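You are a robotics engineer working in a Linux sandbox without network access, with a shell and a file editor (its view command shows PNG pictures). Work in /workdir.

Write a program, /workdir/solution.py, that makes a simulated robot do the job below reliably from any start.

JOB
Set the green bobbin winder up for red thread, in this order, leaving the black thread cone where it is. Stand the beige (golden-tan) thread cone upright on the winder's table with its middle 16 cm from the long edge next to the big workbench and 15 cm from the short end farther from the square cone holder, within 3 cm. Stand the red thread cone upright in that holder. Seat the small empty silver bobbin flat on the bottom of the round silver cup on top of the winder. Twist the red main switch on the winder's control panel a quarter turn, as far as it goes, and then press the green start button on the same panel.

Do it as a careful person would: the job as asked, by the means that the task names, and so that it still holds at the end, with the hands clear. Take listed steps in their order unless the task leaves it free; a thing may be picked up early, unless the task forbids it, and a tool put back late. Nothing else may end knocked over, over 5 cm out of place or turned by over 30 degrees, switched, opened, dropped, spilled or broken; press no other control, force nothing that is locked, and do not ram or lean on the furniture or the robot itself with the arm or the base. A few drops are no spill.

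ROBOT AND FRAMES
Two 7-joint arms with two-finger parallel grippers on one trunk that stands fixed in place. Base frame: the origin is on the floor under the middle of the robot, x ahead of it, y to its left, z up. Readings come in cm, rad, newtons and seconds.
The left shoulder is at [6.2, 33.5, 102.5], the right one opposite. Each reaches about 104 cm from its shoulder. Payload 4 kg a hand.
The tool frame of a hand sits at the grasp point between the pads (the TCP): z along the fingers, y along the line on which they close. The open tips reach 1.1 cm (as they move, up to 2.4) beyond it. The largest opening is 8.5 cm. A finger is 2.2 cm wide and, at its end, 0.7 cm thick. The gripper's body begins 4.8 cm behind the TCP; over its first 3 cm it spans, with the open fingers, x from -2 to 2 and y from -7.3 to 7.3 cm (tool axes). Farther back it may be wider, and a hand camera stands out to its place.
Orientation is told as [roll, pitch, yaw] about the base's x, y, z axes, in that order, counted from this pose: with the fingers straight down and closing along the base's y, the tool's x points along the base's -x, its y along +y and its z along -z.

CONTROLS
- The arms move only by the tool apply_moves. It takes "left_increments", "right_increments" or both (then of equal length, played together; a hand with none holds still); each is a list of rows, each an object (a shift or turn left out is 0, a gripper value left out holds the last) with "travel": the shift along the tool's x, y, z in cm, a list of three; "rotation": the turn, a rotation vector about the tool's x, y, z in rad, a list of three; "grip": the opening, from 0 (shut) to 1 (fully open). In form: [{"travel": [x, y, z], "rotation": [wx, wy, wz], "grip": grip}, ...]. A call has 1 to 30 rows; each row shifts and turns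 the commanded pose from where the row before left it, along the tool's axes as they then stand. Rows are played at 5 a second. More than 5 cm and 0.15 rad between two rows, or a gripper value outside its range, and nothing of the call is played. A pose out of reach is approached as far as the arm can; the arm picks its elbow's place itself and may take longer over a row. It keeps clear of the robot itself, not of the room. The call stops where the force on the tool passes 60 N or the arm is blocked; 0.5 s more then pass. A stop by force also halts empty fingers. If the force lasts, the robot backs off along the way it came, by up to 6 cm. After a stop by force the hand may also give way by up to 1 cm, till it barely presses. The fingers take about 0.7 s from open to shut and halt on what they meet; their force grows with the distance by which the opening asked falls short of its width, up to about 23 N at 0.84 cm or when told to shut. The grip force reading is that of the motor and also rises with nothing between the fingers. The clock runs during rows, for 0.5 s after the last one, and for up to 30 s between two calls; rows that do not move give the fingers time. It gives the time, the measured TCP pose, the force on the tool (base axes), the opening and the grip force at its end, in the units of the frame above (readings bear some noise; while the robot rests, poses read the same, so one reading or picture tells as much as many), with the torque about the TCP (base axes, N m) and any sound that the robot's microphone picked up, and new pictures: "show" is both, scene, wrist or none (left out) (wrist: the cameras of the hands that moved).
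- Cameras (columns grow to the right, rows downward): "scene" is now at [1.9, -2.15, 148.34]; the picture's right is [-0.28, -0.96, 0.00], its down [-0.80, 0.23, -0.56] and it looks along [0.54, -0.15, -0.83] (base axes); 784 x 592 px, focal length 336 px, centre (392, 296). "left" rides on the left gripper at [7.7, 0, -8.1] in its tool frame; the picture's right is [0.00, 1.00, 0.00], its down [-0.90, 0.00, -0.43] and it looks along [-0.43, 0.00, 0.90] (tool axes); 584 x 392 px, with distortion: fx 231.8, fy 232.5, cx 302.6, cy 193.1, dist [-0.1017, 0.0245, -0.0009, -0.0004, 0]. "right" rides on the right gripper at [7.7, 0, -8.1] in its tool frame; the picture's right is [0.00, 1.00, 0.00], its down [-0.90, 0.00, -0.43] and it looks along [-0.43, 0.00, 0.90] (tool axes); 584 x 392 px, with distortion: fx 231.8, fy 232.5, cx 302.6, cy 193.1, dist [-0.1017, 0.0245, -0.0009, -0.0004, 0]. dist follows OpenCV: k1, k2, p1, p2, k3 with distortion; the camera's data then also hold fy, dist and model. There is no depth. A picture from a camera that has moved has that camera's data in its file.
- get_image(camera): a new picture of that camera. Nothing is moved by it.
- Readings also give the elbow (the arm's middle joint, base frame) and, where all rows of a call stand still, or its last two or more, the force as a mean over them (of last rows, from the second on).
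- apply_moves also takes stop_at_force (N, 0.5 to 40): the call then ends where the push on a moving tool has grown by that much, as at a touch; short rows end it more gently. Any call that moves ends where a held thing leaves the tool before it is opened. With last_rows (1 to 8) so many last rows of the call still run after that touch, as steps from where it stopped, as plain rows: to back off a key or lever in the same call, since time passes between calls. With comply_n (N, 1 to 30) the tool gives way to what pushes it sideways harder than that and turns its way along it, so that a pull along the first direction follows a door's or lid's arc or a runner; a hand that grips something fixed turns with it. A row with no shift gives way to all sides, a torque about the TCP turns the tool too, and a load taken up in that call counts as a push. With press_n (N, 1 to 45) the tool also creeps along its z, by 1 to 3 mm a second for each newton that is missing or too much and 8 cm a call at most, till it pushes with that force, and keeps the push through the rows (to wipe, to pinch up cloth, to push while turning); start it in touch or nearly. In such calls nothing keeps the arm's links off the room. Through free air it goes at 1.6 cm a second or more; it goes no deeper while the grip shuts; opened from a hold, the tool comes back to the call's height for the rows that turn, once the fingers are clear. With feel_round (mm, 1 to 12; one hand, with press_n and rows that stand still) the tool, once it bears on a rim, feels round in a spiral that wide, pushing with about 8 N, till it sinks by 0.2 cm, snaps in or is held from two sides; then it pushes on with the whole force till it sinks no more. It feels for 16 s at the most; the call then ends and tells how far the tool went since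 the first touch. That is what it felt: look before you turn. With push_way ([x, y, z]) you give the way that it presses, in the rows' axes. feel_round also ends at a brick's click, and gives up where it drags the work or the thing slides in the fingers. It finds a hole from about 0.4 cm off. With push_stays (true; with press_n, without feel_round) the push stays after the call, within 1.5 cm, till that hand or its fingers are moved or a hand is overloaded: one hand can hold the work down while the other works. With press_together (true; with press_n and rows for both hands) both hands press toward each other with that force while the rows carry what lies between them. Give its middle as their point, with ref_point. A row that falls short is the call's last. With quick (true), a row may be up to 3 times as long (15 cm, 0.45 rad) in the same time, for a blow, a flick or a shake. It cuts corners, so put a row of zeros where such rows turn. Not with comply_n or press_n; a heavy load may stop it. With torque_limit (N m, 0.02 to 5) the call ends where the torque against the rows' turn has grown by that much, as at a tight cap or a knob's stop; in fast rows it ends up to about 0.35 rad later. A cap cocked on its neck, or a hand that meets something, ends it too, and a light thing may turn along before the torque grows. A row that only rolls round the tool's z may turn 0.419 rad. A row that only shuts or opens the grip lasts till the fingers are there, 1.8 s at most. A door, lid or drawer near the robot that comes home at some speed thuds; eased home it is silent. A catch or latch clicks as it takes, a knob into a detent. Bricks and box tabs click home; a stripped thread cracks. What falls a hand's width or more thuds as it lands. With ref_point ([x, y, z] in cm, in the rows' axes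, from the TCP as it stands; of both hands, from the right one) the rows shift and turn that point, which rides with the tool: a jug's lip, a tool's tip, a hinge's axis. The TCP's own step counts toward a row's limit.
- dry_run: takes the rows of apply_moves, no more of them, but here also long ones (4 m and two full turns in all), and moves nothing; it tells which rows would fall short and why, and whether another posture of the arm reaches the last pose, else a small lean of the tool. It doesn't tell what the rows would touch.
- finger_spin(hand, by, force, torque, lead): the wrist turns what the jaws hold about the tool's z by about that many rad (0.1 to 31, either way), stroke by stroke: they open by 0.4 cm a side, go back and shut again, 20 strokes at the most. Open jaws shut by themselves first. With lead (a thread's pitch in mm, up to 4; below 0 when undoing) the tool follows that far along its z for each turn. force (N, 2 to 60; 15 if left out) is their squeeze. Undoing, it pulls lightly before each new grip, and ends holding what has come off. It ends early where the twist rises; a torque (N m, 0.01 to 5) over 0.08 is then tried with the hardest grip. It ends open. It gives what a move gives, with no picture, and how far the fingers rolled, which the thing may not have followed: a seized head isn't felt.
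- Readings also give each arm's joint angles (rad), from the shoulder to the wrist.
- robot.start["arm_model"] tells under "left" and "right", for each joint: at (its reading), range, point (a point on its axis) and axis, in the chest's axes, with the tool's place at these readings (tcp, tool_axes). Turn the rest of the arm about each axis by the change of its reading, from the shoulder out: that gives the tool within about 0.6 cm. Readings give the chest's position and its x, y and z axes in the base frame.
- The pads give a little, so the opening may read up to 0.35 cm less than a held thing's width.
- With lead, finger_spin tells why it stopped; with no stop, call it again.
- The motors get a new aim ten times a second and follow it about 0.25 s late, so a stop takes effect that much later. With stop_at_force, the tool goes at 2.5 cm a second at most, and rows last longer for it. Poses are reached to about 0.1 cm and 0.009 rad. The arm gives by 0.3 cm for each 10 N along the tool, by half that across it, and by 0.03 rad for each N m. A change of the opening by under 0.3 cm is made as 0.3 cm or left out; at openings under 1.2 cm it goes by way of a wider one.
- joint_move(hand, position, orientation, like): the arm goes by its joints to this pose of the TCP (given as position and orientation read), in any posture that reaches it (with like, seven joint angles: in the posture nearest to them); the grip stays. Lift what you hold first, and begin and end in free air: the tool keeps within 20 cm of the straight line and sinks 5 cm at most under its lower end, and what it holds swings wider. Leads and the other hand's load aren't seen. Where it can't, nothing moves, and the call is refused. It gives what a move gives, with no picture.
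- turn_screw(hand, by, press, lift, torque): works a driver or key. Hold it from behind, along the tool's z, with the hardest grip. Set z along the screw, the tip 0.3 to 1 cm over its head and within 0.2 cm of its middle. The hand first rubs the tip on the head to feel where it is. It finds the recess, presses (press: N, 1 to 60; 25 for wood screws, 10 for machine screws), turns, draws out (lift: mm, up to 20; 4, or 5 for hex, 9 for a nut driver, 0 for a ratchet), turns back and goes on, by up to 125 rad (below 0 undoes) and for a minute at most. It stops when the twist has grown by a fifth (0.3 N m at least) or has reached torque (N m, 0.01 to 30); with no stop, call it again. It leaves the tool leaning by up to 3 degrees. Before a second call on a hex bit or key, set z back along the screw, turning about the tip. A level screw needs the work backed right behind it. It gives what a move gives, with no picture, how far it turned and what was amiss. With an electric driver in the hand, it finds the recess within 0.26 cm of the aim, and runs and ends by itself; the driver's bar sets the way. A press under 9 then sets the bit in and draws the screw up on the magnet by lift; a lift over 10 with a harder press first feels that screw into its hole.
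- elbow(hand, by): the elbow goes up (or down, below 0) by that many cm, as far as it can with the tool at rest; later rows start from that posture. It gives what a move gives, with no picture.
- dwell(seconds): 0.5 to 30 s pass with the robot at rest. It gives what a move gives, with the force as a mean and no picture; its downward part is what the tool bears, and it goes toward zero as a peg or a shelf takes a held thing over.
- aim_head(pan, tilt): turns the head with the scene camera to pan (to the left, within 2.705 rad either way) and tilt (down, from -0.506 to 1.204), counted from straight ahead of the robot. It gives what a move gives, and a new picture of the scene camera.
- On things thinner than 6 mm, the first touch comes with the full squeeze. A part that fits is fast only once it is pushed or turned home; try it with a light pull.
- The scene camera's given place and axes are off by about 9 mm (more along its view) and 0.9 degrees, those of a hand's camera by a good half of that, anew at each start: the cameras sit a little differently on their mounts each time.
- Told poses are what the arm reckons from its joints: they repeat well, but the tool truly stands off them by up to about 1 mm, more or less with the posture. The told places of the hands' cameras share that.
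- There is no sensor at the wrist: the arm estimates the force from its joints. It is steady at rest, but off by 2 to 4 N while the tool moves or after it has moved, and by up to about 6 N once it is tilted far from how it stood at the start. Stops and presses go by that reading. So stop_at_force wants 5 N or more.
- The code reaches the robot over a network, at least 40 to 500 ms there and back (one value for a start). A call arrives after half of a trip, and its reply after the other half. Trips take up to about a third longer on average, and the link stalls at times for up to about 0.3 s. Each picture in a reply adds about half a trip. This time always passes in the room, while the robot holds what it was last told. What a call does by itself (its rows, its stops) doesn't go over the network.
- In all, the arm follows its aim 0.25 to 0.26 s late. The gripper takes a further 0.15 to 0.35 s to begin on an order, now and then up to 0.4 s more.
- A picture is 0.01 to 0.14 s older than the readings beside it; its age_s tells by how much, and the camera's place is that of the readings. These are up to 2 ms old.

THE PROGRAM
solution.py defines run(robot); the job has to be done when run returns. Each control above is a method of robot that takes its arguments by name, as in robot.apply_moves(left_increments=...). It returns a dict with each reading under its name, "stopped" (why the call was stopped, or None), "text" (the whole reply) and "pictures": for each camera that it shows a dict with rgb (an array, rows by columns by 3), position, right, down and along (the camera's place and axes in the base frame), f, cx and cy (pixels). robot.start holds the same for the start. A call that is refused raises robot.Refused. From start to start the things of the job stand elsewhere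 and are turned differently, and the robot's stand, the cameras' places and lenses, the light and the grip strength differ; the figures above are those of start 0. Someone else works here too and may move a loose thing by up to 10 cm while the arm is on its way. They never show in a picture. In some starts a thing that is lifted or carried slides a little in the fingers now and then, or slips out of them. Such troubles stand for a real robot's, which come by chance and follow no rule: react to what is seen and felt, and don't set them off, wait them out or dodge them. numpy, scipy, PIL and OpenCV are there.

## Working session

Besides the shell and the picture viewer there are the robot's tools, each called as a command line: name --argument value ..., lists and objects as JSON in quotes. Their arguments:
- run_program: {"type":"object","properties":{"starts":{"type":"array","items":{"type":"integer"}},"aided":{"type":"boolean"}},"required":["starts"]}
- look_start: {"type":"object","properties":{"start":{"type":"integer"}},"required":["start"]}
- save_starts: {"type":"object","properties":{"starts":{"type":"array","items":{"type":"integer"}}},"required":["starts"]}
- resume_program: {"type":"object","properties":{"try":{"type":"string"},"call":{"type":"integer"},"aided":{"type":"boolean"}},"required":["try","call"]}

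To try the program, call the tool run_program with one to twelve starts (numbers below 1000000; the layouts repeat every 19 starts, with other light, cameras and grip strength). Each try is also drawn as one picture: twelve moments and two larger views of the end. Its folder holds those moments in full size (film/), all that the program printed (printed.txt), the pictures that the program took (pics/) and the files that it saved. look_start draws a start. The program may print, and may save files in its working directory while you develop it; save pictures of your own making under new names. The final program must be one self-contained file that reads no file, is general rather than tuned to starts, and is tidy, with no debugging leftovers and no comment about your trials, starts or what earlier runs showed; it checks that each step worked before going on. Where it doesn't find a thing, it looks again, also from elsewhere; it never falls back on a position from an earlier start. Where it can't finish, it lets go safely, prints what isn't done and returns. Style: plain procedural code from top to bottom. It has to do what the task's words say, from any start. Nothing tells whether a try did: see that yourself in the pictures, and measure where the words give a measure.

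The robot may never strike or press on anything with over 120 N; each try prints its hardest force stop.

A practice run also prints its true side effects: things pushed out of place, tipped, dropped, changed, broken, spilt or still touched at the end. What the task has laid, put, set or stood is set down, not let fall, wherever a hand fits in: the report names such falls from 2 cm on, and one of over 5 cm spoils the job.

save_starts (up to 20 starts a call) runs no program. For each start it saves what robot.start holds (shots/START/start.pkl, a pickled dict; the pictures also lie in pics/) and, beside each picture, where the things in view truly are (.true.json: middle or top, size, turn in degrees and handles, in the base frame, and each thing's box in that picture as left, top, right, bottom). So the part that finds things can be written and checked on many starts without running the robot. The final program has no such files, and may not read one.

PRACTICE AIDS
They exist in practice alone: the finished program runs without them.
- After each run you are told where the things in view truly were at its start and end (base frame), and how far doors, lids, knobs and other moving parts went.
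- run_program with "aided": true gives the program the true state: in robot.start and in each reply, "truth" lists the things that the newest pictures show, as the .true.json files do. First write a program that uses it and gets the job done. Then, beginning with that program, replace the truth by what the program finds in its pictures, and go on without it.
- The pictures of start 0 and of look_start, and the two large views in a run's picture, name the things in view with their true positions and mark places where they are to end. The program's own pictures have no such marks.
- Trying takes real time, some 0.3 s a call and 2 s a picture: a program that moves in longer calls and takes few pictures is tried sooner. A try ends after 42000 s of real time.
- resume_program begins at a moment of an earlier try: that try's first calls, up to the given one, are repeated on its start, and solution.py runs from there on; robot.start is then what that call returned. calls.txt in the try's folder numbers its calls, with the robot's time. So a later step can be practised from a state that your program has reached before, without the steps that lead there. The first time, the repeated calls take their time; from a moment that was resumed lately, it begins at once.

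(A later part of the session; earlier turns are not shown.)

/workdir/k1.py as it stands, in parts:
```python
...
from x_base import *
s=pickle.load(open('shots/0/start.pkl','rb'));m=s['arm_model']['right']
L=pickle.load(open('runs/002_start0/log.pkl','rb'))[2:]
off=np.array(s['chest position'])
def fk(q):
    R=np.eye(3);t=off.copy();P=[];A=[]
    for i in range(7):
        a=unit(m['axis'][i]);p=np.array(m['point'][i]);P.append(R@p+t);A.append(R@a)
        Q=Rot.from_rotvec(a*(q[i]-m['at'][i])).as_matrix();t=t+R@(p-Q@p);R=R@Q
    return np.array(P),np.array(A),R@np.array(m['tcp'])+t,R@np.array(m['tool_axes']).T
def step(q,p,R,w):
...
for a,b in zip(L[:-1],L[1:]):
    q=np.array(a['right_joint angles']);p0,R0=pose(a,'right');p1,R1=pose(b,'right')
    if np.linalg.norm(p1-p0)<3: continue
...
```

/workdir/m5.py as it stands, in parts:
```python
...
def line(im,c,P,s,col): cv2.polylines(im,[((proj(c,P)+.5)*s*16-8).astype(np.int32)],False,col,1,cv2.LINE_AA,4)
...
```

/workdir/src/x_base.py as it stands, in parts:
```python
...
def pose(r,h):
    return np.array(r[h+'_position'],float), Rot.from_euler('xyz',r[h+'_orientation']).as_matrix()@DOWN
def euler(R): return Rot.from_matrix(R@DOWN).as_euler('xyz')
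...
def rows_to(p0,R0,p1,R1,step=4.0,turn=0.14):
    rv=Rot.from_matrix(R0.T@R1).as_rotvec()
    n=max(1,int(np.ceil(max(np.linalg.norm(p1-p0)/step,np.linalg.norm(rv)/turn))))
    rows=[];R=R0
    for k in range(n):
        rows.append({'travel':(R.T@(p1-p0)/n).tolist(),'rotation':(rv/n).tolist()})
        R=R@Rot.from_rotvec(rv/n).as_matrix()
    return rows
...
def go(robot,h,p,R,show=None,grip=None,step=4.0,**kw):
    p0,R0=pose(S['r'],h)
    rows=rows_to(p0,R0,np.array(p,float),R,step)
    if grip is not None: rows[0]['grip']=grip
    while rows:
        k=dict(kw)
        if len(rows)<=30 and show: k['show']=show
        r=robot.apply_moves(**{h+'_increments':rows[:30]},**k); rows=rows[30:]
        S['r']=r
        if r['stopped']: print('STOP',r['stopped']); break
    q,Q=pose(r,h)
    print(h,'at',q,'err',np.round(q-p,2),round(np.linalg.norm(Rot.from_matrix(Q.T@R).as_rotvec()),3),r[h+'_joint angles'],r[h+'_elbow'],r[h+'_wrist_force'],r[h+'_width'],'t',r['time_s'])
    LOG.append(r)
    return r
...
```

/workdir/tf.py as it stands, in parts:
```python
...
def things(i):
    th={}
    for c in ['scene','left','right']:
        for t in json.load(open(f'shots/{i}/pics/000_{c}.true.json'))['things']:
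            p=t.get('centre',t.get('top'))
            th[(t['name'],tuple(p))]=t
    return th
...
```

View /workdir/v/a.png

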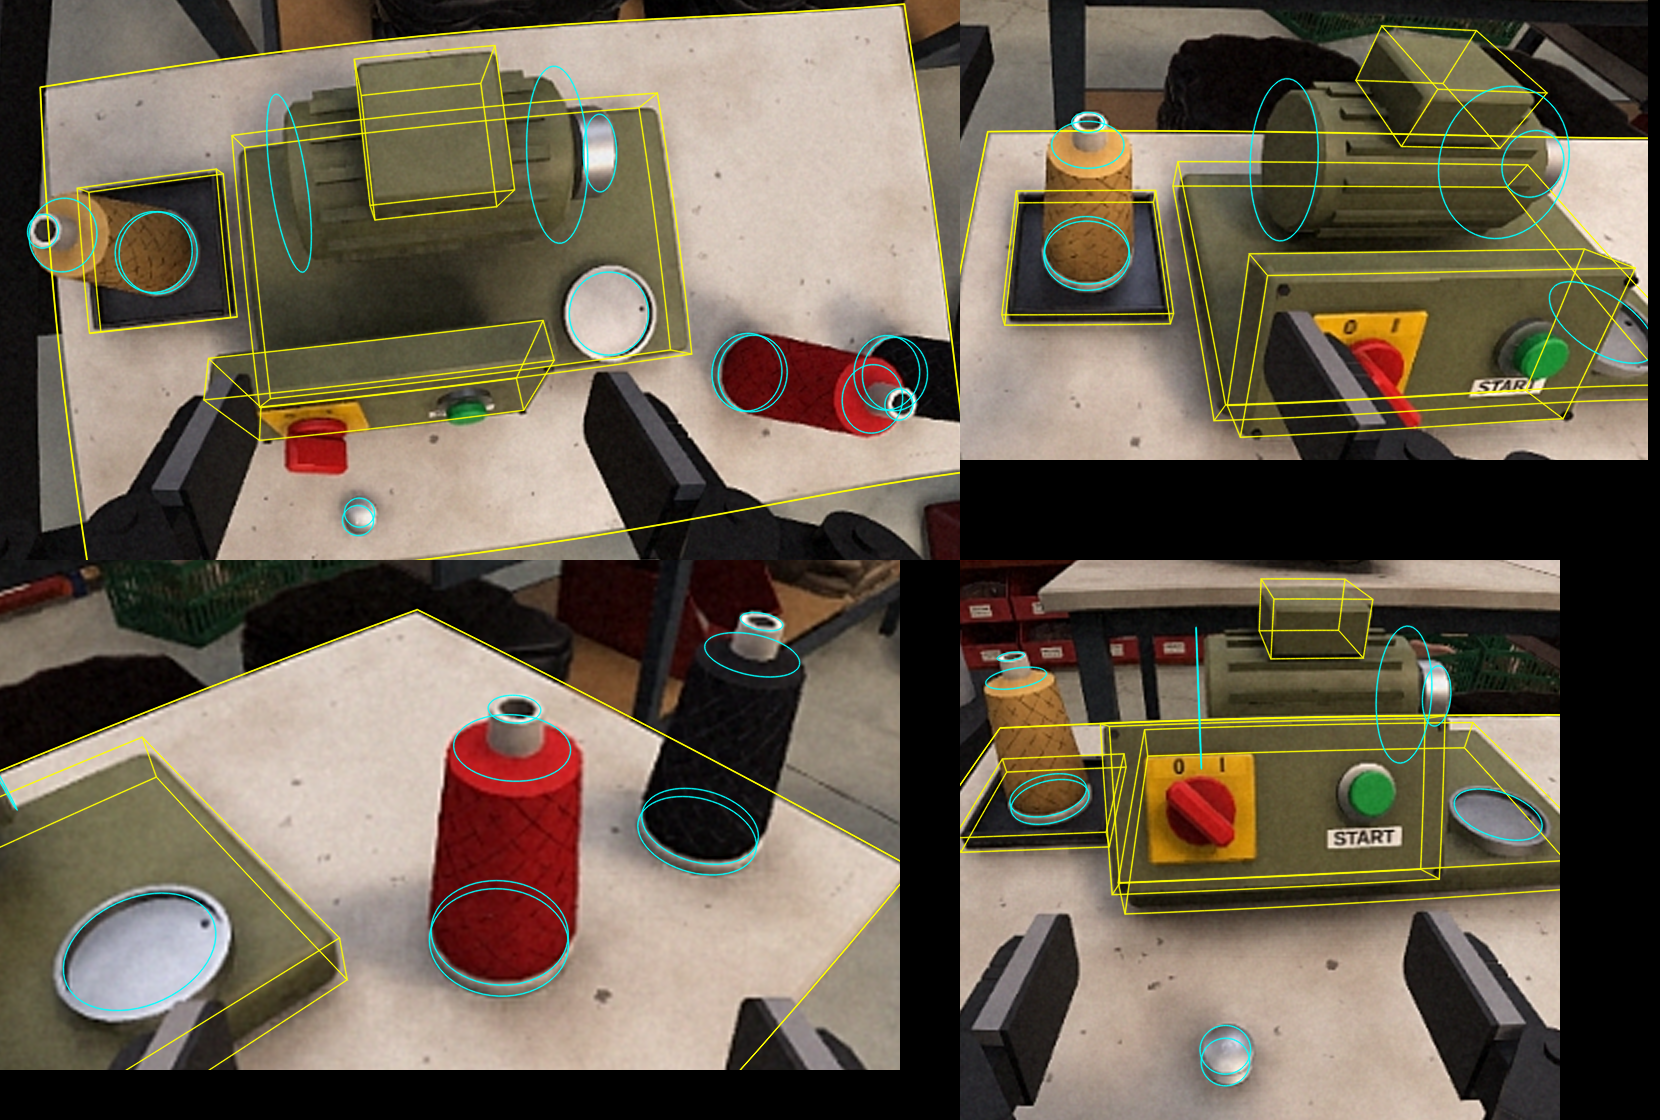

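```bash
cd /workdir
cat > src/a_model.py <<'E'
"""Set the bobbin winder up for red thread.

Lengths are in cm, angles in rad, and poses are 4 x 4 matrices. The table frame has its origin in the middle of the
table's top, x from the holder's end to the far end, y toward the workbench and z up. The dict `job` holds the robot,
its newest readings and all that has been seen so far.
"""
import itertools

import cv2
import numpy as np
from scipy.optimize import least_squares
from scipy.spatial.transform import Rotation

# The build of the winder and its table, in the table frame.
TABLE_HEIGHT = 78.0
TABLE_HALF = np.array([40.0, 22.0])
BEIGE_PLACE = np.array([TABLE_HALF[0] - 15.0, TABLE_HALF[1] - 16.0, 0.0])
HOLDER = np.array([-30.05, 6.0, 0.5])
CUP = np.array([5.0, -2.9, 3.6])
# The panel frame: origin on the switch's axis, x to the right, y up the panel, z out of it.
PANEL = np.array([[1, 0, 0, -16.7], [0, 0.5, -0.866025, -6.95], [0, 0.866025, 0.5, 8.5], [0, 0, 0, 1]])
BUTTON = np.array([9.45, 0.5, 1.2])
SWITCH_OFF, SWITCH_ON = np.pi / 4, -np.pi / 4

# Loose things as stacks of (radius, bottom, top) along their own z.
CONE_SHAPE = [(3.5, 0.0, 3.0), (3.2, 3.0, 7.0), (2.85, 7.0, 10.8), (1.0, 10.8, 12.8)]
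SHAPES = {"beige": CONE_SHAPE, "red": CONE_SHAPE, "black": CONE_SHAPE, "bobbin": [(1.25, 0.0, 1.4)]}
TITLES = {"beige": "beige cone", "red": "red cone", "black": "black cone", "bobbin": "bobbin"}

FULL_OPENING = 8.5
FINGERS_DOWN = np.diag([-1.0, 1.0, -1.0])
HAND_CAMERA = np.array([[0, -0.9028, -0.4301, 7.7], [1, 0, 0, 0], [0, -0.4301, 0.9028, -8.1], [0, 0, 0, 1]])
LEAST_GAP = 0.25


# ---------------------------------------------------------------- poses

def shift(x=0.0, y=0.0, z=0.0):
    pose = np.eye(4)
    pose[:3, 3] = x, y, z
    return pose


def turn(x=0.0, y=0.0, z=0.0):
    pose = np.eye(4)
    pose[:3, :3] = Rotation.from_rotvec([x, y, z]).as_matrix()
    return pose


def unit(v):
    return v / np.maximum(np.linalg.norm(v, axis=-1, keepdims=True), 1e-9)


def carry_points(pose, points):
    return np.asarray(points, float) @ pose[:3, :3].T + pose[:3, 3]


def pointing(yaw, tilt):
    """The tool leaning by tilt from straight down toward the heading yaw, with its camera on the upper side."""
    return turn(z=yaw) @ turn(y=-tilt) @ turn(x=np.pi)


def turn_between(a, b):
    """The rotation vectors, in base axes, that take the poses a to the poses b."""
    relative = b[..., :3, :3] @ np.swapaxes(a[..., :3, :3], -1, -2)
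    return Rotation.from_matrix(relative.reshape(-1, 3, 3)).as_rotvec().reshape(relative.shape[:-1])


def line_of_poses(a, b, step, step_turn):
    """Even steps from the poses a (left out) to the poses b."""
    way, spin = b[..., :3, 3] - a[..., :3, 3], turn_between(a, b)
    count = max(np.linalg.norm(way, axis=-1).max() / step, np.linalg.norm(spin, axis=-1).max() / step_turn, 1)
    poses = []
    for part in np.linspace(0, 1, int(np.ceil(count)) + 1)[1:]:
        pose = np.array(np.broadcast_arrays(a, b)[0])
        pose[..., :3, :3] = Rotation.from_rotvec(spin * part).as_matrix() @ a[..., :3, :3]
        pose[..., :3, 3] += way * part
        poses.append(pose)
    return poses


# ---------------------------------------------------------------- the arms

def forward(arm, q):
    """For rows of joint angles: points on the joints' axes, those axes, and the tool's poses."""
    frame = np.broadcast_to(np.eye(4), (len(q), 4, 4))
    points, axes = [], []
    for axis, point, twist, angle in zip(arm["axis"], arm["point"], arm["twist"], (q - arm["at"]).T):
        points.append(frame[:, :3, :3] @ point + frame[:, :3, 3])
        axes.append(frame[:, :3, :3] @ axis)
        angle = angle[:, None, None]
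        frame = frame @ (np.eye(4) + np.sin(angle) * twist + (1 - np.cos(angle)) * (twist @ twist))
    return np.stack(points, 1), np.stack(axes, 1), frame @ arm["tool"]


def read_arm(start, hand):
    model = start["arm_model"][hand]
    chest = shift(*start["chest position"])
    chest[:3, :3] = np.transpose(start["chest axes"])
    tool = shift(*model["tcp"])
    tool[:3, :3] = Rotation.from_matrix(np.transpose(model["tool_axes"])).as_matrix()
    arm = {"axis": unit(np.array(model["axis"]) @ chest[:3, :3].T), "point": carry_points(chest, model["point"]),
           "at": np.array(model["at"]), "range": np.array(model["range"]), "tool": chest @ tool,
           "twist": np.zeros((7, 4, 4))}
    for twist, axis, point in zip(arm["twist"], arm["axis"], arm["point"]):
        twist[:3, :3] = np.cross(np.eye(3), axis)
        twist[:3, 3] = np.cross(point, axis)
    points, axes, tool = (part[0] for part in forward(arm, np.zeros((1, 7))))
    arm["sign"] = np.sign(axes[np.arange(7), [2, 1, 2, 1, 2, 1, 2]])
    arm["shoulder"] = np.array([*points[0, :2], points[1, 2]])
    arm["lengths"] = np.diff([points[1, 2], points[3, 2], points[5, 2], tool[2, 3]])
    arm["straight"] = tool[:3, :3]
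    return arm


def settle(arm, q, poses, rounds=3):
    """Bring the tool to the poses by the least joint motion, as the arm itself does. Also tells where that worked."""
    for done in range(rounds + 1):
        points, axes, tool = forward(arm, q)
        miss = np.concatenate([(poses[..., :3, 3] - tool[:, :3, 3]) / 100, turn_between(tool, poses)], 1)
        if done == rounds:
            return q, np.abs(miss).max(1) < 0.002
        rates = np.concatenate([np.cross(axes, tool[:, None, :3, 3] - points) / 100, axes], 2)
        push = np.linalg.solve(np.swapaxes(rates, 1, 2) @ rates + 2e-5 * np.eye(6), miss[..., None])
        q = q + np.clip((rates @ push)[..., 0], -0.5, 0.5)


def ball_joint_angles(frames, flip):
    """The turns about z, y and z that give the frames; flip (1 or -1) picks one of the two ways."""
    return [np.arctan2(flip * frames[:, 1, 2], flip * frames[:, 0, 2]),
            flip * np.arccos(np.clip(frames[:, 2, 2], -1, 1)),
            np.arctan2(flip * frames[:, 2, 1], -flip * frames[:, 2, 0])]


def postures(arm, poses, swings=(-1.05, -0.7, -0.35, 0.0, 0.35, 0.7, 1.05)):
    """Joint angles that reach the poses with the elbow swung from upright by each swing, and the pose each is for."""
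    upper, fore, hand = arm["lengths"]
    lines = poses[:, :3, 3] - hand * poses[:, :3, 2] - arm["shoulder"]
    spans = np.linalg.norm(lines, axis=1)
    near = np.flatnonzero((spans < upper + fore - 0.1) & (spans > abs(upper - fore) + 5))
    cases = np.array(list(itertools.product(near, swings, (1, -1)))).reshape(-1, 3)
    which, swing, flip = cases[:, 0].astype(int), cases[:, 1:2], cases[:, 2]
    if not len(which):
        return np.zeros((0, 7)), which
    span, along = spans[which, None], unit(lines[which])
    side = unit(np.cross(along, [0, 0, 1]))
    reach = (span ** 2 + upper ** 2 - fore ** 2) / (2 * span)
    out = np.cos(swing) * np.cross(side, along) + np.sin(swing) * side
    elbow = reach * along + np.sqrt(upper ** 2 - reach ** 2) * out
    first, second = unit(elbow), unit(lines[which] - elbow)
    hinge = unit(np.cross(first, second))
    wrist = np.stack([np.cross(hinge, second), hinge, second], 1) @ poses[which, :3, :3] @ arm["straight"].T
    q = np.stack(ball_joint_angles(np.stack([np.cross(hinge, first), hinge, first], 2), np.ones(len(which)))
                 + [np.arccos(np.clip((first * second).sum(1), -1, 1))] + ball_joint_angles(wrist, flip), 1)
    q, reached = settle(arm, q * arm["sign"], poses[which], 4)
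    q = (q + np.pi) % (2 * np.pi) - np.pi
    good = reached & (joint_room(arm, q) > 0.12)
    return q[good], which[good]


def joint_room(arm, q):
    return np.minimum(q - arm["range"][:, 0], arm["range"][:, 1] - q).min(-1)


def tip_reach(width):
    """How far the fingertips stand beyond the TCP at this opening."""
    return np.sqrt(32.66 - (width / 2 - 0.55) ** 2) - 3.255


def hand_balls(width):
    """The hand as balls (x, y, z, radius) in the tool frame; the first twelve are the pads."""
    tip, half = tip_reach(width), width / 2
    pads = [(x, s * (half + 0.35), tip - back, 0.45) for s in (-1, 1) for x in (-0.65, 0.65) for back in (0.45, 1.7, 3)]
    links = [(0, s * y, z, r) for s in (-1, 1) for y, z, r in
             [(half + 1.2, tip - 4.6, 1.4), (0.55 * half + 1.3, tip - 7, 2.0), (4.7 + 0.25 * half, tip - 7.4, 1.6),
              (4.7, -9, 1.9)]]
    body = [(0, 0, -8.7, 3.9), (0, 0, -12.5, 4.3), (0, 0, -17, 4.8), (0, 0, -22, 5.2), (0, 0, -26.5, 5.5),
            (8.4, 0, -9.6, 3.2), (5.5, 0, -12.5, 2.8), (6, -2.8, -17, 3.2), (6, 2.8, -17, 3.2)]
    return np.array(pads + links + body)


def arm_balls(arm, q, width):
    """The middles and radii of the balls that enclose hand and arm, for rows of joint angles."""
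    points, _, tool = forward(arm, q)
    balls = hand_balls(width)
    hand = balls[:, :3] @ np.swapaxes(tool[:, :3, :3], 1, 2) + tool[:, None, :3, 3]
    upper = points[:, [1]] + np.array([0.45, 0.63, 0.82, 1.0])[:, None] * (points[:, [3]] - points[:, [1]])
    fore = points[:, [3]] + np.array([0.25, 0.5, 0.75, 1.0])[:, None] * (points[:, [5]] - points[:, [3]])
    return np.concatenate([hand, upper, fore], 1), np.r_[balls[:, 3], 6.0, 6.0, 6.5, 7.5, 6.0, 5.5, 5.5, 6.5]


# ---------------------------------------------------------------- what is in the way

def box(frame, low, high):
    low, high = np.array(low, float), np.array(high, float)
    return np.linalg.inv(frame @ shift(*(low + high) / 2)), (high - low) / 2, 0.0, False


def drum(frame, radius, bottom, top):
    return np.linalg.inv(frame @ shift(z=(bottom + top) / 2)), np.array([radius, 0, (top - bottom) / 2]), 0.0, True


def rod(a, b, radius):
    a, b = np.array(a, float), np.array(b, float)
    frame = shift(*(a + b) / 2)
    frame[:3, :3] = Rotation.align_vectors([unit(b - a + 1e-6)], [[0, 0, 1]])[0].as_matrix()
    return np.linalg.inv(frame), np.array([0, 0, np.linalg.norm(b - a) / 2]), radius, False


def distance_to(solids, points):
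    """The distance from each point to the nearest solid, below zero inside one."""
    flat = np.asarray(points, np.float32).reshape(-1, 3).T
    nearest = np.full(flat.shape[1], 99.0, np.float32)
    for inverse, half, rounding, is_drum in solids:
        local = np.float32(inverse[:3, :3]) @ flat + np.float32(inverse[:3, 3:])
        if is_drum:
            local[0], local[1] = np.hypot(local[0], local[1]), 0
        over = np.abs(local) - np.float32(half)[:, None]
        outside = np.sqrt((np.maximum(over, 0) ** 2).sum(0))
        nearest = np.minimum(nearest, outside + np.minimum(over.max(0), 0) - rounding)
    return nearest.reshape(np.shape(points)[:-1])


def winder_solids(table):
    panel, motor = table @ PANEL, table @ shift(0, 8, 8.5) @ turn(y=np.pi / 2)
    return [box(table, (-22, -7, 0), (11.7, 13.2, 3)), box(table, (-11.3, 4.4, 12), (-4.6, 11.4, 17)),
            box(table, (-21.9, -5, 3), (-2.3, -1.5, 10)), box(panel, (-5.2, -4.8, -2.7), (14.4, 4.9, 0)),
            drum(panel, 2.1, 0, 3.5), drum(panel @ shift(*BUTTON[:2]), 1.75, 0, BUTTON[2]),
            drum(motor, 5.5, -15.7, 1.5), drum(motor, 2.6, 1.5, 3.9)]


def room_solids(table):
    """The space to keep out of around the table: the workbench with its bags, the heel nailer, the stands beyond."""
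    nailer = table @ shift(-47, -71, 0) @ turn(z=0.49)
    return [box(table, (-39, 35, -78), (250, 140, 13)), box(table, (-26, 40, 0), (36, 100, 33)),
            box(nailer, (-32, -30, -78), (19, 31, 21)), drum(nailer, 9, 21, 72),
            box(nailer, (-70, -22, 68), (24, 20, 120)), box(nailer, (-60, -18, -78), (-30, 18, 70)),
            box(nailer, (-32, 15, 26), (-14, 46, 64)), box(table, (75, -150, -78), (200, 35, 90))]


def thing_solids(job, without=()):
    return [drum(pose, *part) for name, pose in job["things"].items() if name not in without for part in SHAPES[name]]


def arm_solids(job, hand):
    points, _, tool = (part[0] for part in forward(job["arms"][hand], joints(job, hand)[None]))
    return [rod(points[1], points[3], 7.5), rod(points[3], points[5], 7.0),
            rod(points[5], carry_points(tool, (0, 0, -14)), 6.5), box(tool, (-4, -7.5, -20), (11.5, 7.5, 2.5))]


def obstacles(job, hand, without=()):
    """All that this arm has to keep clear of, apart from the table's top."""
    table = job["table"]
    trunk = [box(np.eye(4), (-14, -52, 80), (16, 52, 89.6)), rod((-3, 0, 90), (-3, 0, 140), 5),
             rod((-2, -6, 150), (-2, 6, 150), 10)]
    trunk += [rod(arm["point"][0], arm["shoulder"], 6.5) for arm in job["arms"].values()]
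    idle = [solid for other in job["arms"] if other != hand for solid in arm_solids(job, other)]
    holder = box(table @ shift(*HOLDER[:2]), (-6, -6, 0), (6, 6, 1.5))
    return winder_solids(table) + [holder] + room_solids(table) + thing_solids(job, without) + trunk + idle


def posture_cost(job, hand, q, width, solids):
    """For rows of joint angles: a cost that grows near obstacles and joint limits, and the narrowest gap."""
    arm = job["arms"][hand]
    middles, radii = arm_balls(arm, q, width)
    gaps = distance_to(solids, middles)
    top = [box(job["table"], (*-TABLE_HALF, -78), (*TABLE_HALF, 0))]
    gaps[:, 12:] = np.minimum(gaps[:, 12:], distance_to(top, middles[:, 12:]))
    gaps -= radii
    room = joint_room(arm, q)
    cost = (4 * np.exp(-np.maximum(gaps, 0) / np.clip(0.4 + 0.25 * radii, 0, 2))).sum(1) ** 0.7
    cost += 6 * np.exp(-np.maximum(room, 0) / 0.12)
    return cost, np.where(room > 0.1, gaps.min(1), -1)


def follow(job, hand, q, corners, width, solids, load=None):
    """Work out straight tool moves through the corners from rows of joint angles, with load as balls in the tool frame.

    Gives the joint angles at the end and a cost, which is infinite where the move can't be made.
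    """
    arm = job["arms"][hand]
    alive, cost, q = np.arange(len(q)), np.zeros(len(q)), q.copy()
    for before, corner in zip([forward(arm, q)[2]] + corners, corners):
        before, corner = (np.broadcast_to(pose, (len(q), 4, 4)) for pose in (before, corner))
        for poses in line_of_poses(before, corner, 3.0, 0.2) if len(alive) else []:
            moved, reached = settle(arm, q[alive], poses[alive], 2)
            here, gap = posture_cost(job, hand, moved, width, solids)
            if load is not None:
                middles = load[:, :3] @ np.swapaxes(poses[alive, :3, :3], 1, 2) + poses[alive, None, :3, 3]
                gap = np.minimum(gap, (distance_to(solids, middles) - load[:, 3]).min(1))
            good = reached & (gap > LEAST_GAP) & (np.abs(moved - q[alive]).max(1) < 0.5)
            q[alive], cost[alive] = moved, np.where(good, np.maximum(cost[alive], here), np.inf)
            alive = alive[good]
            if not len(alive):
                break
    return q, cost


# ---------------------------------------------------------------- moving

def joints(job, hand):
    return np.array(job["now"][hand + "_joint angles"], float)


def tool_pose(reading, hand):
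    pose = shift(*reading[hand + "_position"])
    pose[:3, :3] = Rotation.from_euler("xyz", reading[hand + "_orientation"]).as_matrix() @ FINGERS_DOWN
    return pose


def opening(job):
    return job["now"][job["hand"] + "_width"]


def go_straight(job, pose, step=2.5, step_turn=0.1, **options):
    """Move the working hand straight to the pose. Gives why it stopped short, or None."""
    hand = job["hand"]
    poses = [job["aim"][hand]] + line_of_poses(job["aim"][hand], pose, step, step_turn)
    steps = [np.linalg.inv(a) @ b for a, b in zip(poses, poses[1:])]
    rows = [{"travel": s[:3, 3].tolist(), "rotation": turn_between(np.eye(4), s).tolist()} for s in steps]
    for first in range(0, len(rows), 30):
        job["now"] = job["robot"].apply_moves(**{hand + "_increments": rows[first:first + 30]}, **options)
        if job["now"]["stopped"]:
            break
    reached = tool_pose(job["now"], hand)
    why = job["now"]["stopped"]
    if not why and np.linalg.norm(reached[:3, 3] - pose[:3, 3]) > 1.0:
        why = "fell short"
    job["aim"][hand] = reached if why else pose
    return why


def set_opening(job, width):
    rows = [{"grip": float(np.clip(width / FULL_OPENING, 0, 1))}, {}]
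    job["now"] = job["robot"].apply_moves(**{job["hand"] + "_increments": rows})
    if job["now"]["stopped"]:
        job["aim"][job["hand"]] = tool_pose(job["now"], job["hand"])
    return opening(job)


def joint_route(job, hand, goal):
    """Joint angles to pass through on a free way to the goal, or None."""
    arm, start, solids = job["arms"][hand], joints(job, hand), obstacles(job, hand)
    width = job["now"][hand + "_width"]

    def gap_along(a, b):
        q = a + np.linspace(0, 1, int(np.abs(b - a).max() / 0.04) + 2)[:, None] * (b - a)
        lowest = forward(arm, q)[2][:, 2, 3].min() - TABLE_HEIGHT - 2.5
        return min(posture_cost(job, hand, q, width, solids)[1].min(), lowest)

    def raised(q):
        for height in (8, 16, 26):
            high, reached = settle(arm, q[None], shift(z=height) @ forward(arm, q[None])[2], 8)
            if reached[0]:
                yield high[0]

    wanted = min(2.5, gap_along(start, start) - 0.3, gap_along(goal, goal) - 0.3)
    routes = [[start, goal]] + [[start, q, goal] for q in [*raised(start), *raised(goal)]]
    routes += [[start, a, b, goal] for a in raised(start) for b in raised(goal)]
    scatter = np.random.default_rng(0).normal(size=(300, 7)) * np.linspace(0.15, 0.9, 300)[:, None]
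    routes += [[start, q, goal] for q in (start + goal) / 2 + scatter]
    for route in routes:
        if all(gap_along(a, b) > wanted for a, b in zip(route, route[1:])):
            return route
    return None


def go_by_joints(job, hand, route):
    """Run a joint route in pieces short enough for the tool to stay near a straight line."""
    arm = job["arms"][hand]
    pieces = list(zip(route, route[1:]))
    while pieces:
        a, b = pieces.pop(0)
        first, middle, pose = forward(arm, np.array([a, (a + b) / 2, b]))[2]
        bulge = np.linalg.norm(middle[:3, 3] - (first[:3, 3] + pose[:3, 3]) / 2)
        if bulge > 4.0 or np.abs(b - a).max() > 1.6:
            pieces[:0] = [(a, (a + b) / 2), ((a + b) / 2, b)]
            continue
        angles = Rotation.from_matrix(pose[:3, :3] @ FINGERS_DOWN).as_euler("xyz")
        try:
            job["now"] = job["robot"].joint_move(hand=hand, position=pose[:3, 3].tolist(), orientation=angles.tolist(),
                                                 like=b.tolist())
        except job["robot"].Refused:
            return False
        if job["now"]["stopped"] or np.abs(joints(job, hand) - b).max() > 0.25:
            job["aim"][hand] = tool_pose(job["now"], hand)
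            return False
        job["aim"][hand] = pose
    return True


def go_to_best(job, hand, q, cost):
    """Take the arm to the cheapest of these postures that has a free way to it. Gives its index, or None."""
    cost = cost + 0.5 * np.abs(q - joints(job, hand)).max(1)
    for index in np.argsort(cost)[:6]:
        route = joint_route(job, hand, q[index]) if np.isfinite(cost[index]) else None
        if route is not None and go_by_joints(job, hand, route):
            return index
    return None


def park(job, hand):
    """Take an arm that isn't needed out of the space over the table."""
    arm = job["arms"][hand]
    poses = np.array([shift(*arm["shoulder"][:2], height) @ turn(z=bearing) @ shift(reach) @ pointing(0, 0.3)
                      for bearing in np.radians(np.arange(-80, 81, 16)) for reach in (38, 50) for height in (108, 122)])
    q = np.vstack([postures(arm, poses, (-0.3, 0.0, 0.3))[0], joints(job, hand)])
    cost, gap = posture_cost(job, hand, q, FULL_OPENING, obstacles(job, hand))
    space = [box(job["table"], (-45, -30, 0), (45, 25, 80))]
    cost += 0.5 * np.maximum(0, 30 - distance_to(space, arm_balls(arm, q, FULL_OPENING)[0]).min(1))
    cost[gap < 3] = np.inf
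    if cost[-1] > cost.min() + 1.5:
        go_to_best(job, hand, q, cost)
E
cat > dev.py <<'E'
import pickle,numpy as np,tf,sys,time
def load(parts=('a_model','b_vision','c_steps')):
    g={}
    for p in parts: exec(compile(open(f'src/{p}.py').read(),f'src/{p}.py','exec'),g)
    return g
def true_job(g,i):
    s=pickle.load(open(f'shots/{i}/start.pkl','rb'));c,yaw,R=tf.frame(i%19)
    T=g['shift'](*c,78)@g['turn'](z=yaw)
    job=dict(now=dict(s),arms={h:g['read_arm'](s,h) for h in('left','right')},table=T,things={},hand='right',aim={h:g['tool_pose'](s,h) for h in('left','right')})
    job['things']['black']=T@g['shift'](33,-11.9)
    for (n,p),t in tf.things(i%19).items():
        if n=='bobbin': job['things']['bobbin']=g['shift'](p[0],p[1],78)
        if n=='thread cone':
            if p[2]>84.6: job['things']['beige']=g['shift'](p[0],p[1],78.5)
            elif np.linalg.norm(job['things']['black'][:2,3]-p[:2])>2: job['things']['red']=g['shift'](p[0],p[1],78)
    return job
E
cat > t1.py <<'E'
from dev import *
g=load(['a_model']);globals().update(g)
for i in range(19):
    job=true_job(g,i);o=[i]
    for h in('left','right'):
        arm=job['arms'][h];q=joints(job,h)[None]
        t=time.time();Q,w=postures(arm,tool_pose(job['now'],h)[None])
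        o+=[h,len(Q),[float(x[0].round(1)) for x in posture_cost(job,h,q,8.5,obstacles(job,h))],q[0].round(1).tolist()]
    print(*o)
print(arm['sign'],arm['lengths'],Q.round(2))
E
python3 t1.py
```

```text
0 left 11 [0.4, 6.400000095367432] [0.4, 0.4, -0.3, 1.2, 0.1, 1.6, 2.5] right 11 [2.0, 2.5999999046325684] [2.2, -0.6, 1.2, 1.6, 0.5, 1.8, 2.2]
1 left 13 [0.5, 5.900000095367432] [0.8, 0.7, -0.0, 0.8, 0.0, 1.6, 2.3] right 11 [0.3, 6.400000095367432] [-0.3, 0.2, 0.4, 1.5, -0.1, 1.4, -2.4]
2 left 11 [0.3, 6.400000095367432] [0.4, 0.4, -0.3, 1.3, 0.1, 1.5, 2.5] right 11 [2.4, 3.0] [2.1, -0.6, 1.3, 1.4, 0.6, 1.8, 2.5]
3 left 12 [0.4, 6.400000095367432] [0.0, 0.3, -0.7, 1.3, 0.2, 1.6, 2.5] right 9 [1.7, 2.5] [-1.1, 0.4, -1.7, 1.5, 0.4, 1.7, 2.5]
4 left 11 [0.4, 6.400000095367432] [0.2, 0.3, -0.5, 1.2, 0.1, 1.6, 2.5] right 10 [0.6, 6.400000095367432] [-0.3, 0.2, -0.7, 1.4, 0.1, 1.7, 2.7]
5 left 9 [0.9, 6.400000095367432] [0.4, 0.6, -0.3, 0.7, 0.2, 1.8, 2.5] right 10 [0.7, 6.5] [-1.0, 0.4, -1.7, 1.5, 0.4, 1.7, 2.5]
6 left 5 [1.7, 6.400000095367432] [0.7, 0.5, 0.2, 0.8, -0.1, 1.9, 2.5] right 11 [0.9, 6.5] [2.0, -0.6, 1.3, 1.5, 0.6, 1.8, 2.6]
7 left 12 [16.5, -4.300000190734863] [-2.8, -0.7, -1.8, 1.3, 2.5, -1.6, 0.8] right 10 [0.5, 6.400000095367432] [-0.3, 0.0, 0.3, 1.4, -0.0, 1.7, -2.5]
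8 left 12 [0.8, 6.400000095367432] [0.5, 0.7, -0.3, 0.7, 0.2, 1.8, 2.5] right 10 [0.7, 6.400000095367432] [0.1, 0.1, 0.5, 1.5, -0.0, 1.6, -2.7]
9 left 11 [0.5, 6.400000095367432] [0.4, 0.4, -0.2, 1.1, 0.1, 1.6, 2.5] right 10 [0.6, 6.5] [0.9, 0.3, 1.5, 1.5, -0.3, 1.6, -2.6]
10 left 10 [0.6, 6.400000095367432] [0.5, 0.2, -0.2, 1.2, 0.0, 1.7, 2.4] right 10 [0.6, 6.400000095367432] [-0.2, 0.2, -0.8, 1.4, 0.2, 1.6, 2.6]
11 left 9 [1.3, 6.400000095367432] [0.5, 0.7, -0.2, 0.6, 0.1, 1.8, 2.5] right 12 [0.5, 6.5] [0.5, 0.3, 1.2, 1.4, -0.3, 1.6, -2.5]
12 left 11 [0.3, 6.400000095367432] [-0.1, 0.3, -0.7, 1.4, 0.2, 1.5, 2.5] right 10 [0.5, 6.400000095367432] [-0.4, 0.2, -0.9, 1.4, 0.2, 1.6, 2.6]
13 left 13 [0.4, 6.400000095367432] [0.8, 0.6, -0.0, 0.9, 0.0, 1.6, 2.3] right 11 [0.4, 6.400000095367432] [-0.2, 0.0, 0.3, 1.6, -0.0, 1.5, -2.6]
14 left 9 [1.7, 6.400000095367432] [0.7, 0.9, 0.0, 0.4, -0.0, 1.9, 2.5] right 10 [0.5, 6.400000095367432] [0.2, 0.1, 0.6, 1.6, -0.1, 1.5, -2.7]
15 left 12 [0.4, 6.400000095367432] [0.5, 0.7, -0.2, 0.9, 0.1, 1.6, 2.5] right 9 [1.2, 6.400000095367432] [2.0, -0.4, 1.2, 1.5, 0.4, 1.8, 2.4]
16 left 11 [0.3, 6.400000095367432] [0.3, 0.4, -0.4, 1.3, 0.1, 1.5, 2.5] right 11 [4.2, -0.4000000059604645] [-1.0, 0.5, -1.6, 1.5, 0.5, 1.7, 2.6]
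17 left 11 [0.4, 6.099999904632568] [0.4, 0.4, -0.2, 1.2, 0.1, 1.6, 2.5] right 12 [0.3, 6.400000095367432] [0.6, 0.4, 1.2, 1.5, -0.3, 1.5, -2.5]
18 left 11 [0.3, 6.400000095367432] [-0.0, 0.3, -0.7, 1.4, 0.2, 1.4, 2.5] right 10 [2.5, 0.699999988079071] [-0.6, 0.4, -1.3, 1.5, 0.4, 1.6, 2.4]
[ 1.  1. -1.  1. -1.  1. -1.] [42.0745334  31.43570976 30.95000843] [[ 1.35  0.63  1.85  1.51 -0.62  1.78 -2.73]
 [ 1.35  0.63  1.85  1.51  2.52 -1.78  0.41]
 [ 1.4   0.42  1.59  1.51  2.72 -1.63  0.16]
 [ 0.34  0.15  0.    1.48 -0.    1.51  2.8 ]
 [-0.47  0.3  -1.11  1.46  0.27  1.55  2.51]
 [-0.47  0.3  -1.11  1.46 -2.87 -1.55 -0.63]
 [-0.58  0.49 -1.49  1.46  0.49  1.64  2.28]
 [-0.58  0.49 -1.49  1.46 -2.65 -1.64 -0.87]
 [-0.55  0.68 -1.75  1.46  0.68  1.77  2.06]
 [-0.55  0.68 -1.75  1.46 -2.46 -1.77 -1.09]]
```

```bash
cd /workdir; python3 - <<'E'
s=open('src/a_model.py').read()
a=s.index('    q = np.vstack([postures(arm, poses, (-0.3')
s=s[:a]+'''    q = np.vstack([postures(arm, poses, (-0.3, 0.0, 0.3))[0], joints(job, hand)])
    cost, gap = posture_cost(job, hand, q, FULL_OPENING, obstacles(job, hand))
    space = [box(job["table"], (-38, -22, 0), (40, 22, 80))]
    crowding = np.maximum(0, 27 - distance_to(space, arm_balls(arm, q, FULL_OPENING)[0]).min(1))
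    if crowding[-1] > crowding[gap > 3].min(initial=99) + 3:
        go_to_best(job, hand, q, np.where(gap > 3, cost + 0.5 * crowding, np.inf))
'''
open('src/a_model.py','w').write(s)
E
cat > src/c_steps.py <<'E'


# ---------------------------------------------------------------- planning a pick and a carry

YAWS = np.radians(np.arange(0, 360, 15))


def grip_widths(name):
    """The opening on the way to the thing, and about the one that holds it."""
    return (4.6, 2.5) if name == "bobbin" else (FULL_OPENING, 5.8)


def grasps_on(name):
    """Tool poses in the thing's own frame, and a cost for each."""
    grasps, costs = [], []
    for tilt in np.radians([0, 10, 20, 30, 42] if name == "bobbin" else [35, 45, 55, 63, 71]):
        for yaw in YAWS:
            if name == "bobbin":
                height = 0.2 + 1.1 * np.sin(tilt) + 0.8 * np.cos(tilt)
                grasps.append(shift(z=height) @ pointing(yaw, tilt) @ shift(z=0.8 - tip_reach(2.5)))
                costs.append(4 * tilt ** 2)
            else:
                grasps.append(shift(z=7.8) @ pointing(yaw, tilt))
                costs.append(4 * (tilt - 0.9) ** 2)
    return np.array(grasps), np.array(costs)


def stand_off(name, poses):
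    """Where the hand waits before it closes in on a thing, and where it goes after letting go."""
    return poses @ shift(z=-11) if name == "bobbin" else shift(z=7) @ poses @ shift(z=-6)


def lifted(name, poses):
    return poses @ shift(z=-4) if name == "bobbin" else shift(z=3) @ poses


def load_balls(name, hold):
    """Balls around the held thing, with room to spare, in the tool frame."""
    if name == "bobbin":
        return np.array([[*carry_points(hold, (0, 0, 0.7)), 2.5]])
    ring = [(2.4 * np.cos(a), 2.4 * np.sin(a), 1) for a in YAWS[::3]]
    return np.c_[carry_points(hold, ring + [(0, 0, 4), (0, 0, 9.5)]), [2.4] * 8 + [4.8, 4.3]]


def plan_carry(job, name, q, holds, costs, spot):
    """From postures with the thing just lifted, the cheapest way to stand it on the spot, or None.

    Gives the cost, the posture's index, and the tool poses to pass through, of which the last sets the thing down.
    """
    hand, arm = job["hand"], job["arms"][job["hand"]]
    wide, width = grip_widths(name)
    solids = obstacles(job, hand, [name])
    placed = solids + [drum(shift(*spot), *part) for part in SHAPES[name]]
    source = np.repeat(np.arange(len(q)), len(YAWS))
    starts = forward(arm, q)[2][source]
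    ends = np.array([shift(*spot) @ turn(z=yaw) @ np.linalg.inv(hold) for hold in holds for yaw in YAWS])
    end_q, which = postures(arm, ends, (-0.6, 0.0, 0.6))
    cost, gap = posture_cost(job, hand, end_q, wide, solids)
    guess = np.full(len(ends), np.inf)
    np.minimum.at(guess, which, np.where(gap > LEAST_GAP, cost, np.inf))
    spin = np.linalg.norm(turn_between(starts, ends), axis=1)
    guess += costs[source] + 0.6 * spin
    best = (np.inf, None, None)
    for rank in range(0, 600, 150):
        chosen = np.argsort(guess)[rank:rank + 150]
        chosen = chosen[np.isfinite(guess[chosen])]
        for height in (7.0, 15.0, 20.0) if len(chosen) else ():
            start, end = starts[chosen], ends[chosen]
            up, over = start.copy(), end.copy()
            up[:, 2, 3] = over[:, 2, 3] = end[:, 2, 3] - spot[2] + TABLE_HEIGHT + height
            load = np.array([load_balls(name, holds[k]) for k in source[chosen]])
            at, total = follow(job, hand, q[source[chosen]], [up], width, solids)
            for corner, gape, near, held in [(over, width, solids, load), (end, width, solids, None),
                                             (stand_off(name, end), wide, placed, None)]:
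                at, total = follow(job, hand, at, [corner], gape, near, held, total)
            total += costs[source[chosen]] + 0.6 * spin[chosen] + 0.15 * height
            k = total.argmin()
            if total[k] < best[0]:
                best = (total[k], source[chosen[k]], [up[k], over[k], end[k]])
        if best[1] is not None:
            return best
    return None


def plan_pick(job, name, spot):
    """The posture at the stand-off and the grasp, in the thing's frame, from which it can be stood on the spot."""
    hand, arm = job["hand"], job["arms"][job["hand"]]
    wide, width = grip_widths(name)
    grasps, liking = grasps_on(name)
    poses = job["things"][name] @ grasps
    q, which = postures(arm, stand_off(name, poses))
    at, cost = follow(job, hand, q, [poses[which]], wide, obstacles(job, hand))
    at, cost = follow(job, hand, at, [lifted(name, poses[which])], width, obstacles(job, hand, [name]), None, cost)
    cost += liking[which] + 0.5 * np.abs(q - joints(job, hand)).max(1)
    order = np.argsort(cost)[:np.isfinite(cost).sum()]
    keep = np.concatenate([order[which[order] == k][:2] for k in range(len(grasps))])
    if not len(keep):
        return None
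    plan = plan_carry(job, name, at[keep], np.linalg.inv(grasps[which[keep]]), cost[keep], spot)
    return plan and (plan[0], q[keep[plan[1]]], grasps[which[keep[plan[1]]]])


def facing_panel(job, x, y, depth, roll):
    """The tool square on to the panel, its shut fingertips depth above the point (x, y) of it."""
    return job["table"] @ PANEL @ shift(x, y, depth + tip_reach(0.6)) @ turn(z=roll + np.pi / 2) @ turn(x=np.pi)


def plan_panel(job, corners, width):
    """Postures at the first of these poses, and what it costs to go on through the others."""
    hand = job["hand"]
    q = postures(job["arms"][hand], corners[0][None], np.linspace(-1.2, 1.2, 13))[0]
    if not len(q):
        return q, np.zeros(0)
    solids = room_solids(job["table"]) + thing_solids(job) + obstacles(job, hand)[-9:]
    return q, follow(job, hand, q, corners[1:], width, solids)[1]
E
python3 - <<'E'
s=open('/workdir/src/a_model.py').read()
s=s.replace("def follow(job, hand, q, corners, width, solids, load=None):","def follow(job, hand, q, corners, width, solids, load=None, cost=None):")
s=s.replace("""    Gives the joint angles at the end and a cost, which is infinite where the move can't be made.
    \"\"\"
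    arm = job["arms"][hand]
    alive, cost, q = np.arange(len(q)), np.zeros(len(q)), q.copy()
""","""    Gives the joint angles at the end and the highest cost so far, which is infinite where the move can't be made.
    \"\"\"
    arm = job["arms"][hand]
    q, cost = q.copy(), np.zeros(len(q)) if cost is None else cost.copy()
    alive = np.flatnonzero(np.isfinite(cost))
""")
s=s.replace("""                middles = load[:, :3] @ np.swapaxes(poses[alive, :3, :3], 1, 2) + poses[alive, None, :3, 3]
                gap = np.minimum(gap, (distance_to(solids, middles) - load[:, 3]).min(1))""","""                middles = load[alive, :, :3] @ np.swapaxes(poses[alive, :3, :3], 1, 2) + poses[alive, None, :3, 3]
                gap = np.minimum(gap, (distance_to(solids, middles) - load[alive, :, 3]).min(1))""")
open('/workdir/src/a_model.py','w').write(s)
E
cat > t2.py <<'E'
from dev import *
g=load(['a_model','c_steps']);globals().update(g)
def fake_go(job,hand,route):
    job['now'][hand+'_joint angles']=route[-1].tolist(); job['routes']=job.get('routes',[])+[len(route)]; return True
g['go_by_joints']=fake_go
def desc(P,T):
    z=T[:3,:3].T@P[:3,2];return f"yaw{np.degrees(np.arctan2(z[1],z[0])):.0f}/t{np.degrees(np.arccos(-z[2])):.0f}"
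for i in map(int,sys.argv[1:]):
    job=true_job(g,i);T=job['table'];park(job,'left');o=f"{i} park {forward(job['arms']['left'],joints(job,'left')[None])[2][0,:3,3].round()}"
    for name,spot in (('beige',BEIGE_PLACE),('red',HOLDER),('bobbin',CUP)):
        spot=carry_points(T,spot);t=time.time()
        p=plan_pick(job,name,spot)
        if p is None: o+=f' | {name} NONE'
        else:
            r=joint_route(job,'right',p[1]);fake_go(job,'right',[p[1]])
            o+=f" | {name} {p[0]:.1f} {desc(job['things'][name]@p[2],T)} r{r and len(r)} {time.time()-t:.1f}s"
        job['things'][name]=shift(*spot)
    q,c=plan_panel(job,[facing_panel(job,0,0,10,SWITCH_OFF),facing_panel(job,0,0,1.7,SWITCH_OFF),facing_panel(job,0,0,1.7,SWITCH_ON),facing_panel(job,0,0,10,SWITCH_ON)],3)
    print(o,'| sw',c.min().round(1),np.isfinite(c).sum(),flush=True)
E
export OMP_NUM_THREADS=1 OPENBLAS_NUM_THREADS=1; python3 t2.py 0 1 2 3 4 5 6 7 8 9 > o1 2>&1 & python3 t2.py 10 11 12 13 14 15 16 17 18 > o2 2>&1; wait; cat o1 o2
```

```text
0 park [ 15.  82. 108.] | beige 14.8 yaw99/t55 r2 0.6s | red 13.4 yaw9/t55 r3 0.8s | bobbin 9.4 yaw39/t10 r3 1.0s | sw 0.4 10
1 park [ 15.  82. 108.] | beige 13.7 yaw-121/t55 r2 0.7s | red 13.4 yaw-61/t55 r4 0.9s | bobbin 9.4 yaw29/t10 r3 0.9s | sw 0.8 6
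2 park [ 15.  82. 108.] | beige 14.9 yaw-44/t55 r3 0.7s | red 12.0 yaw-59/t55 r4 1.2s | bobbin 7.7 yaw-59/t10 r2 0.8s | sw 0.4 8
3 park [ 15.  82. 108.] | beige 14.0 yaw91/t55 rNone 1.0s | red 12.2 yaw1/t55 r3 0.8s | bobbin 8.6 yaw106/t30 r2 0.5s | sw 0.4 8
4 park [ 15.  82. 108.] | beige 14.0 yaw100/t55 r2 0.6s | red 12.8 yaw-5/t55 r3 1.0s | bobbin 8.9 yaw100/t30 r2 0.9s | sw 0.4 9
5 park [ 15.  82. 108.] | beige 14.0 yaw102/t55 r2 0.5s | red 12.7 yaw-18/t55 r3 0.9s | bobbin 8.8 yaw102/t30 r3 1.0s | sw 0.4 8
6 park [ 13.  70. 108.] | beige 14.6 yaw-48/t55 r3 0.7s | red 13.3 yaw-33/t55 r3 0.8s | bobbin NONE | sw 0.4 10
7 park [ 52.  45. 105.] | beige 13.2 yaw86/t63 r2 0.6s | red 12.9 yaw26/t71 r3 0.6s | bobbin 8.1 yaw71/t20 r2 1.0s | sw 0.3 10
8 park [ 15.  82. 108.] | beige 13.8 yaw-64/t55 r2 0.5s | red 12.7 yaw26/t63 r3 0.8s | bobbin 10.8 yaw86/t20 r3 0.5s | sw 0.6 9
9 park [ 15.  82. 108.] | beige NONE | red 13.7 yaw0/t55 r2 0.5s | bobbin 7.6 yaw-15/t10 r2 0.5s | sw 0.4 10
10 park [ 15.  82. 108.] | beige 14.0 yaw101/t55 r3 0.5s | red 12.6 yaw-4/t55 r3 1.0s | bobbin NONE | sw 0.4 7
11 park [ 15.  82. 108.] | beige 13.8 yaw-47/t55 r2 0.6s | red 13.9 yaw-32/t45 r3 0.8s | bobbin 10.2 yaw88/t30 r2 0.6s | sw 0.4 10
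12 park [ 15.  82. 108.] | beige 15.1 yaw85/t63 r2 0.4s | red 13.3 yaw10/t55 r3 0.6s | bobbin 8.1 yaw55/t10 r3 0.8s | sw 0.4 10
13 park [ 15.  82. 108.] | beige 13.7 yaw-58/t63 r2 0.7s | red 12.3 yaw-58/t55 r3 1.1s | bobbin 7.9 yaw-103/t10 r2 1.0s | sw 0.7 7
14 park [ 13.  70. 108.] | beige 13.6 yaw-125/t55 r2 0.7s | red 12.4 yaw-65/t55 r3 1.0s | bobbin 10.3 yaw-5/t10 r2 0.4s | sw 0.8 6
15 park [ 15.  82. 108.] | beige 14.6 yaw89/t63 r3 0.5s | red 12.3 yaw-1/t55 r3 0.9s | bobbin 8.2 yaw59/t10 r2 0.9s | sw 0.4 11
16 park [ 15.  82. 108.] | beige 14.3 yaw108/t45 r2 0.6s | red 13.5 yaw3/t55 r3 0.9s | bobbin 7.1 yaw123/t20 r2 1.6s | sw 0.4 9
17 park [ 15.  82. 108.] | beige 14.6 yaw-82/t55 r2 0.4s | red 13.3 yaw38/t71 r4 0.5s | bobbin 10.5 yaw68/t20 r3 0.5s | sw 0.7 8
18 park [ 15.  82. 108.] | beige 14.6 yaw103/t45 r2 0.5s | red 14.0 yaw-2/t45 r2 0.8s | bobbin 9.8 yaw103/t42 r2 0.6s | sw 0.4 7
```

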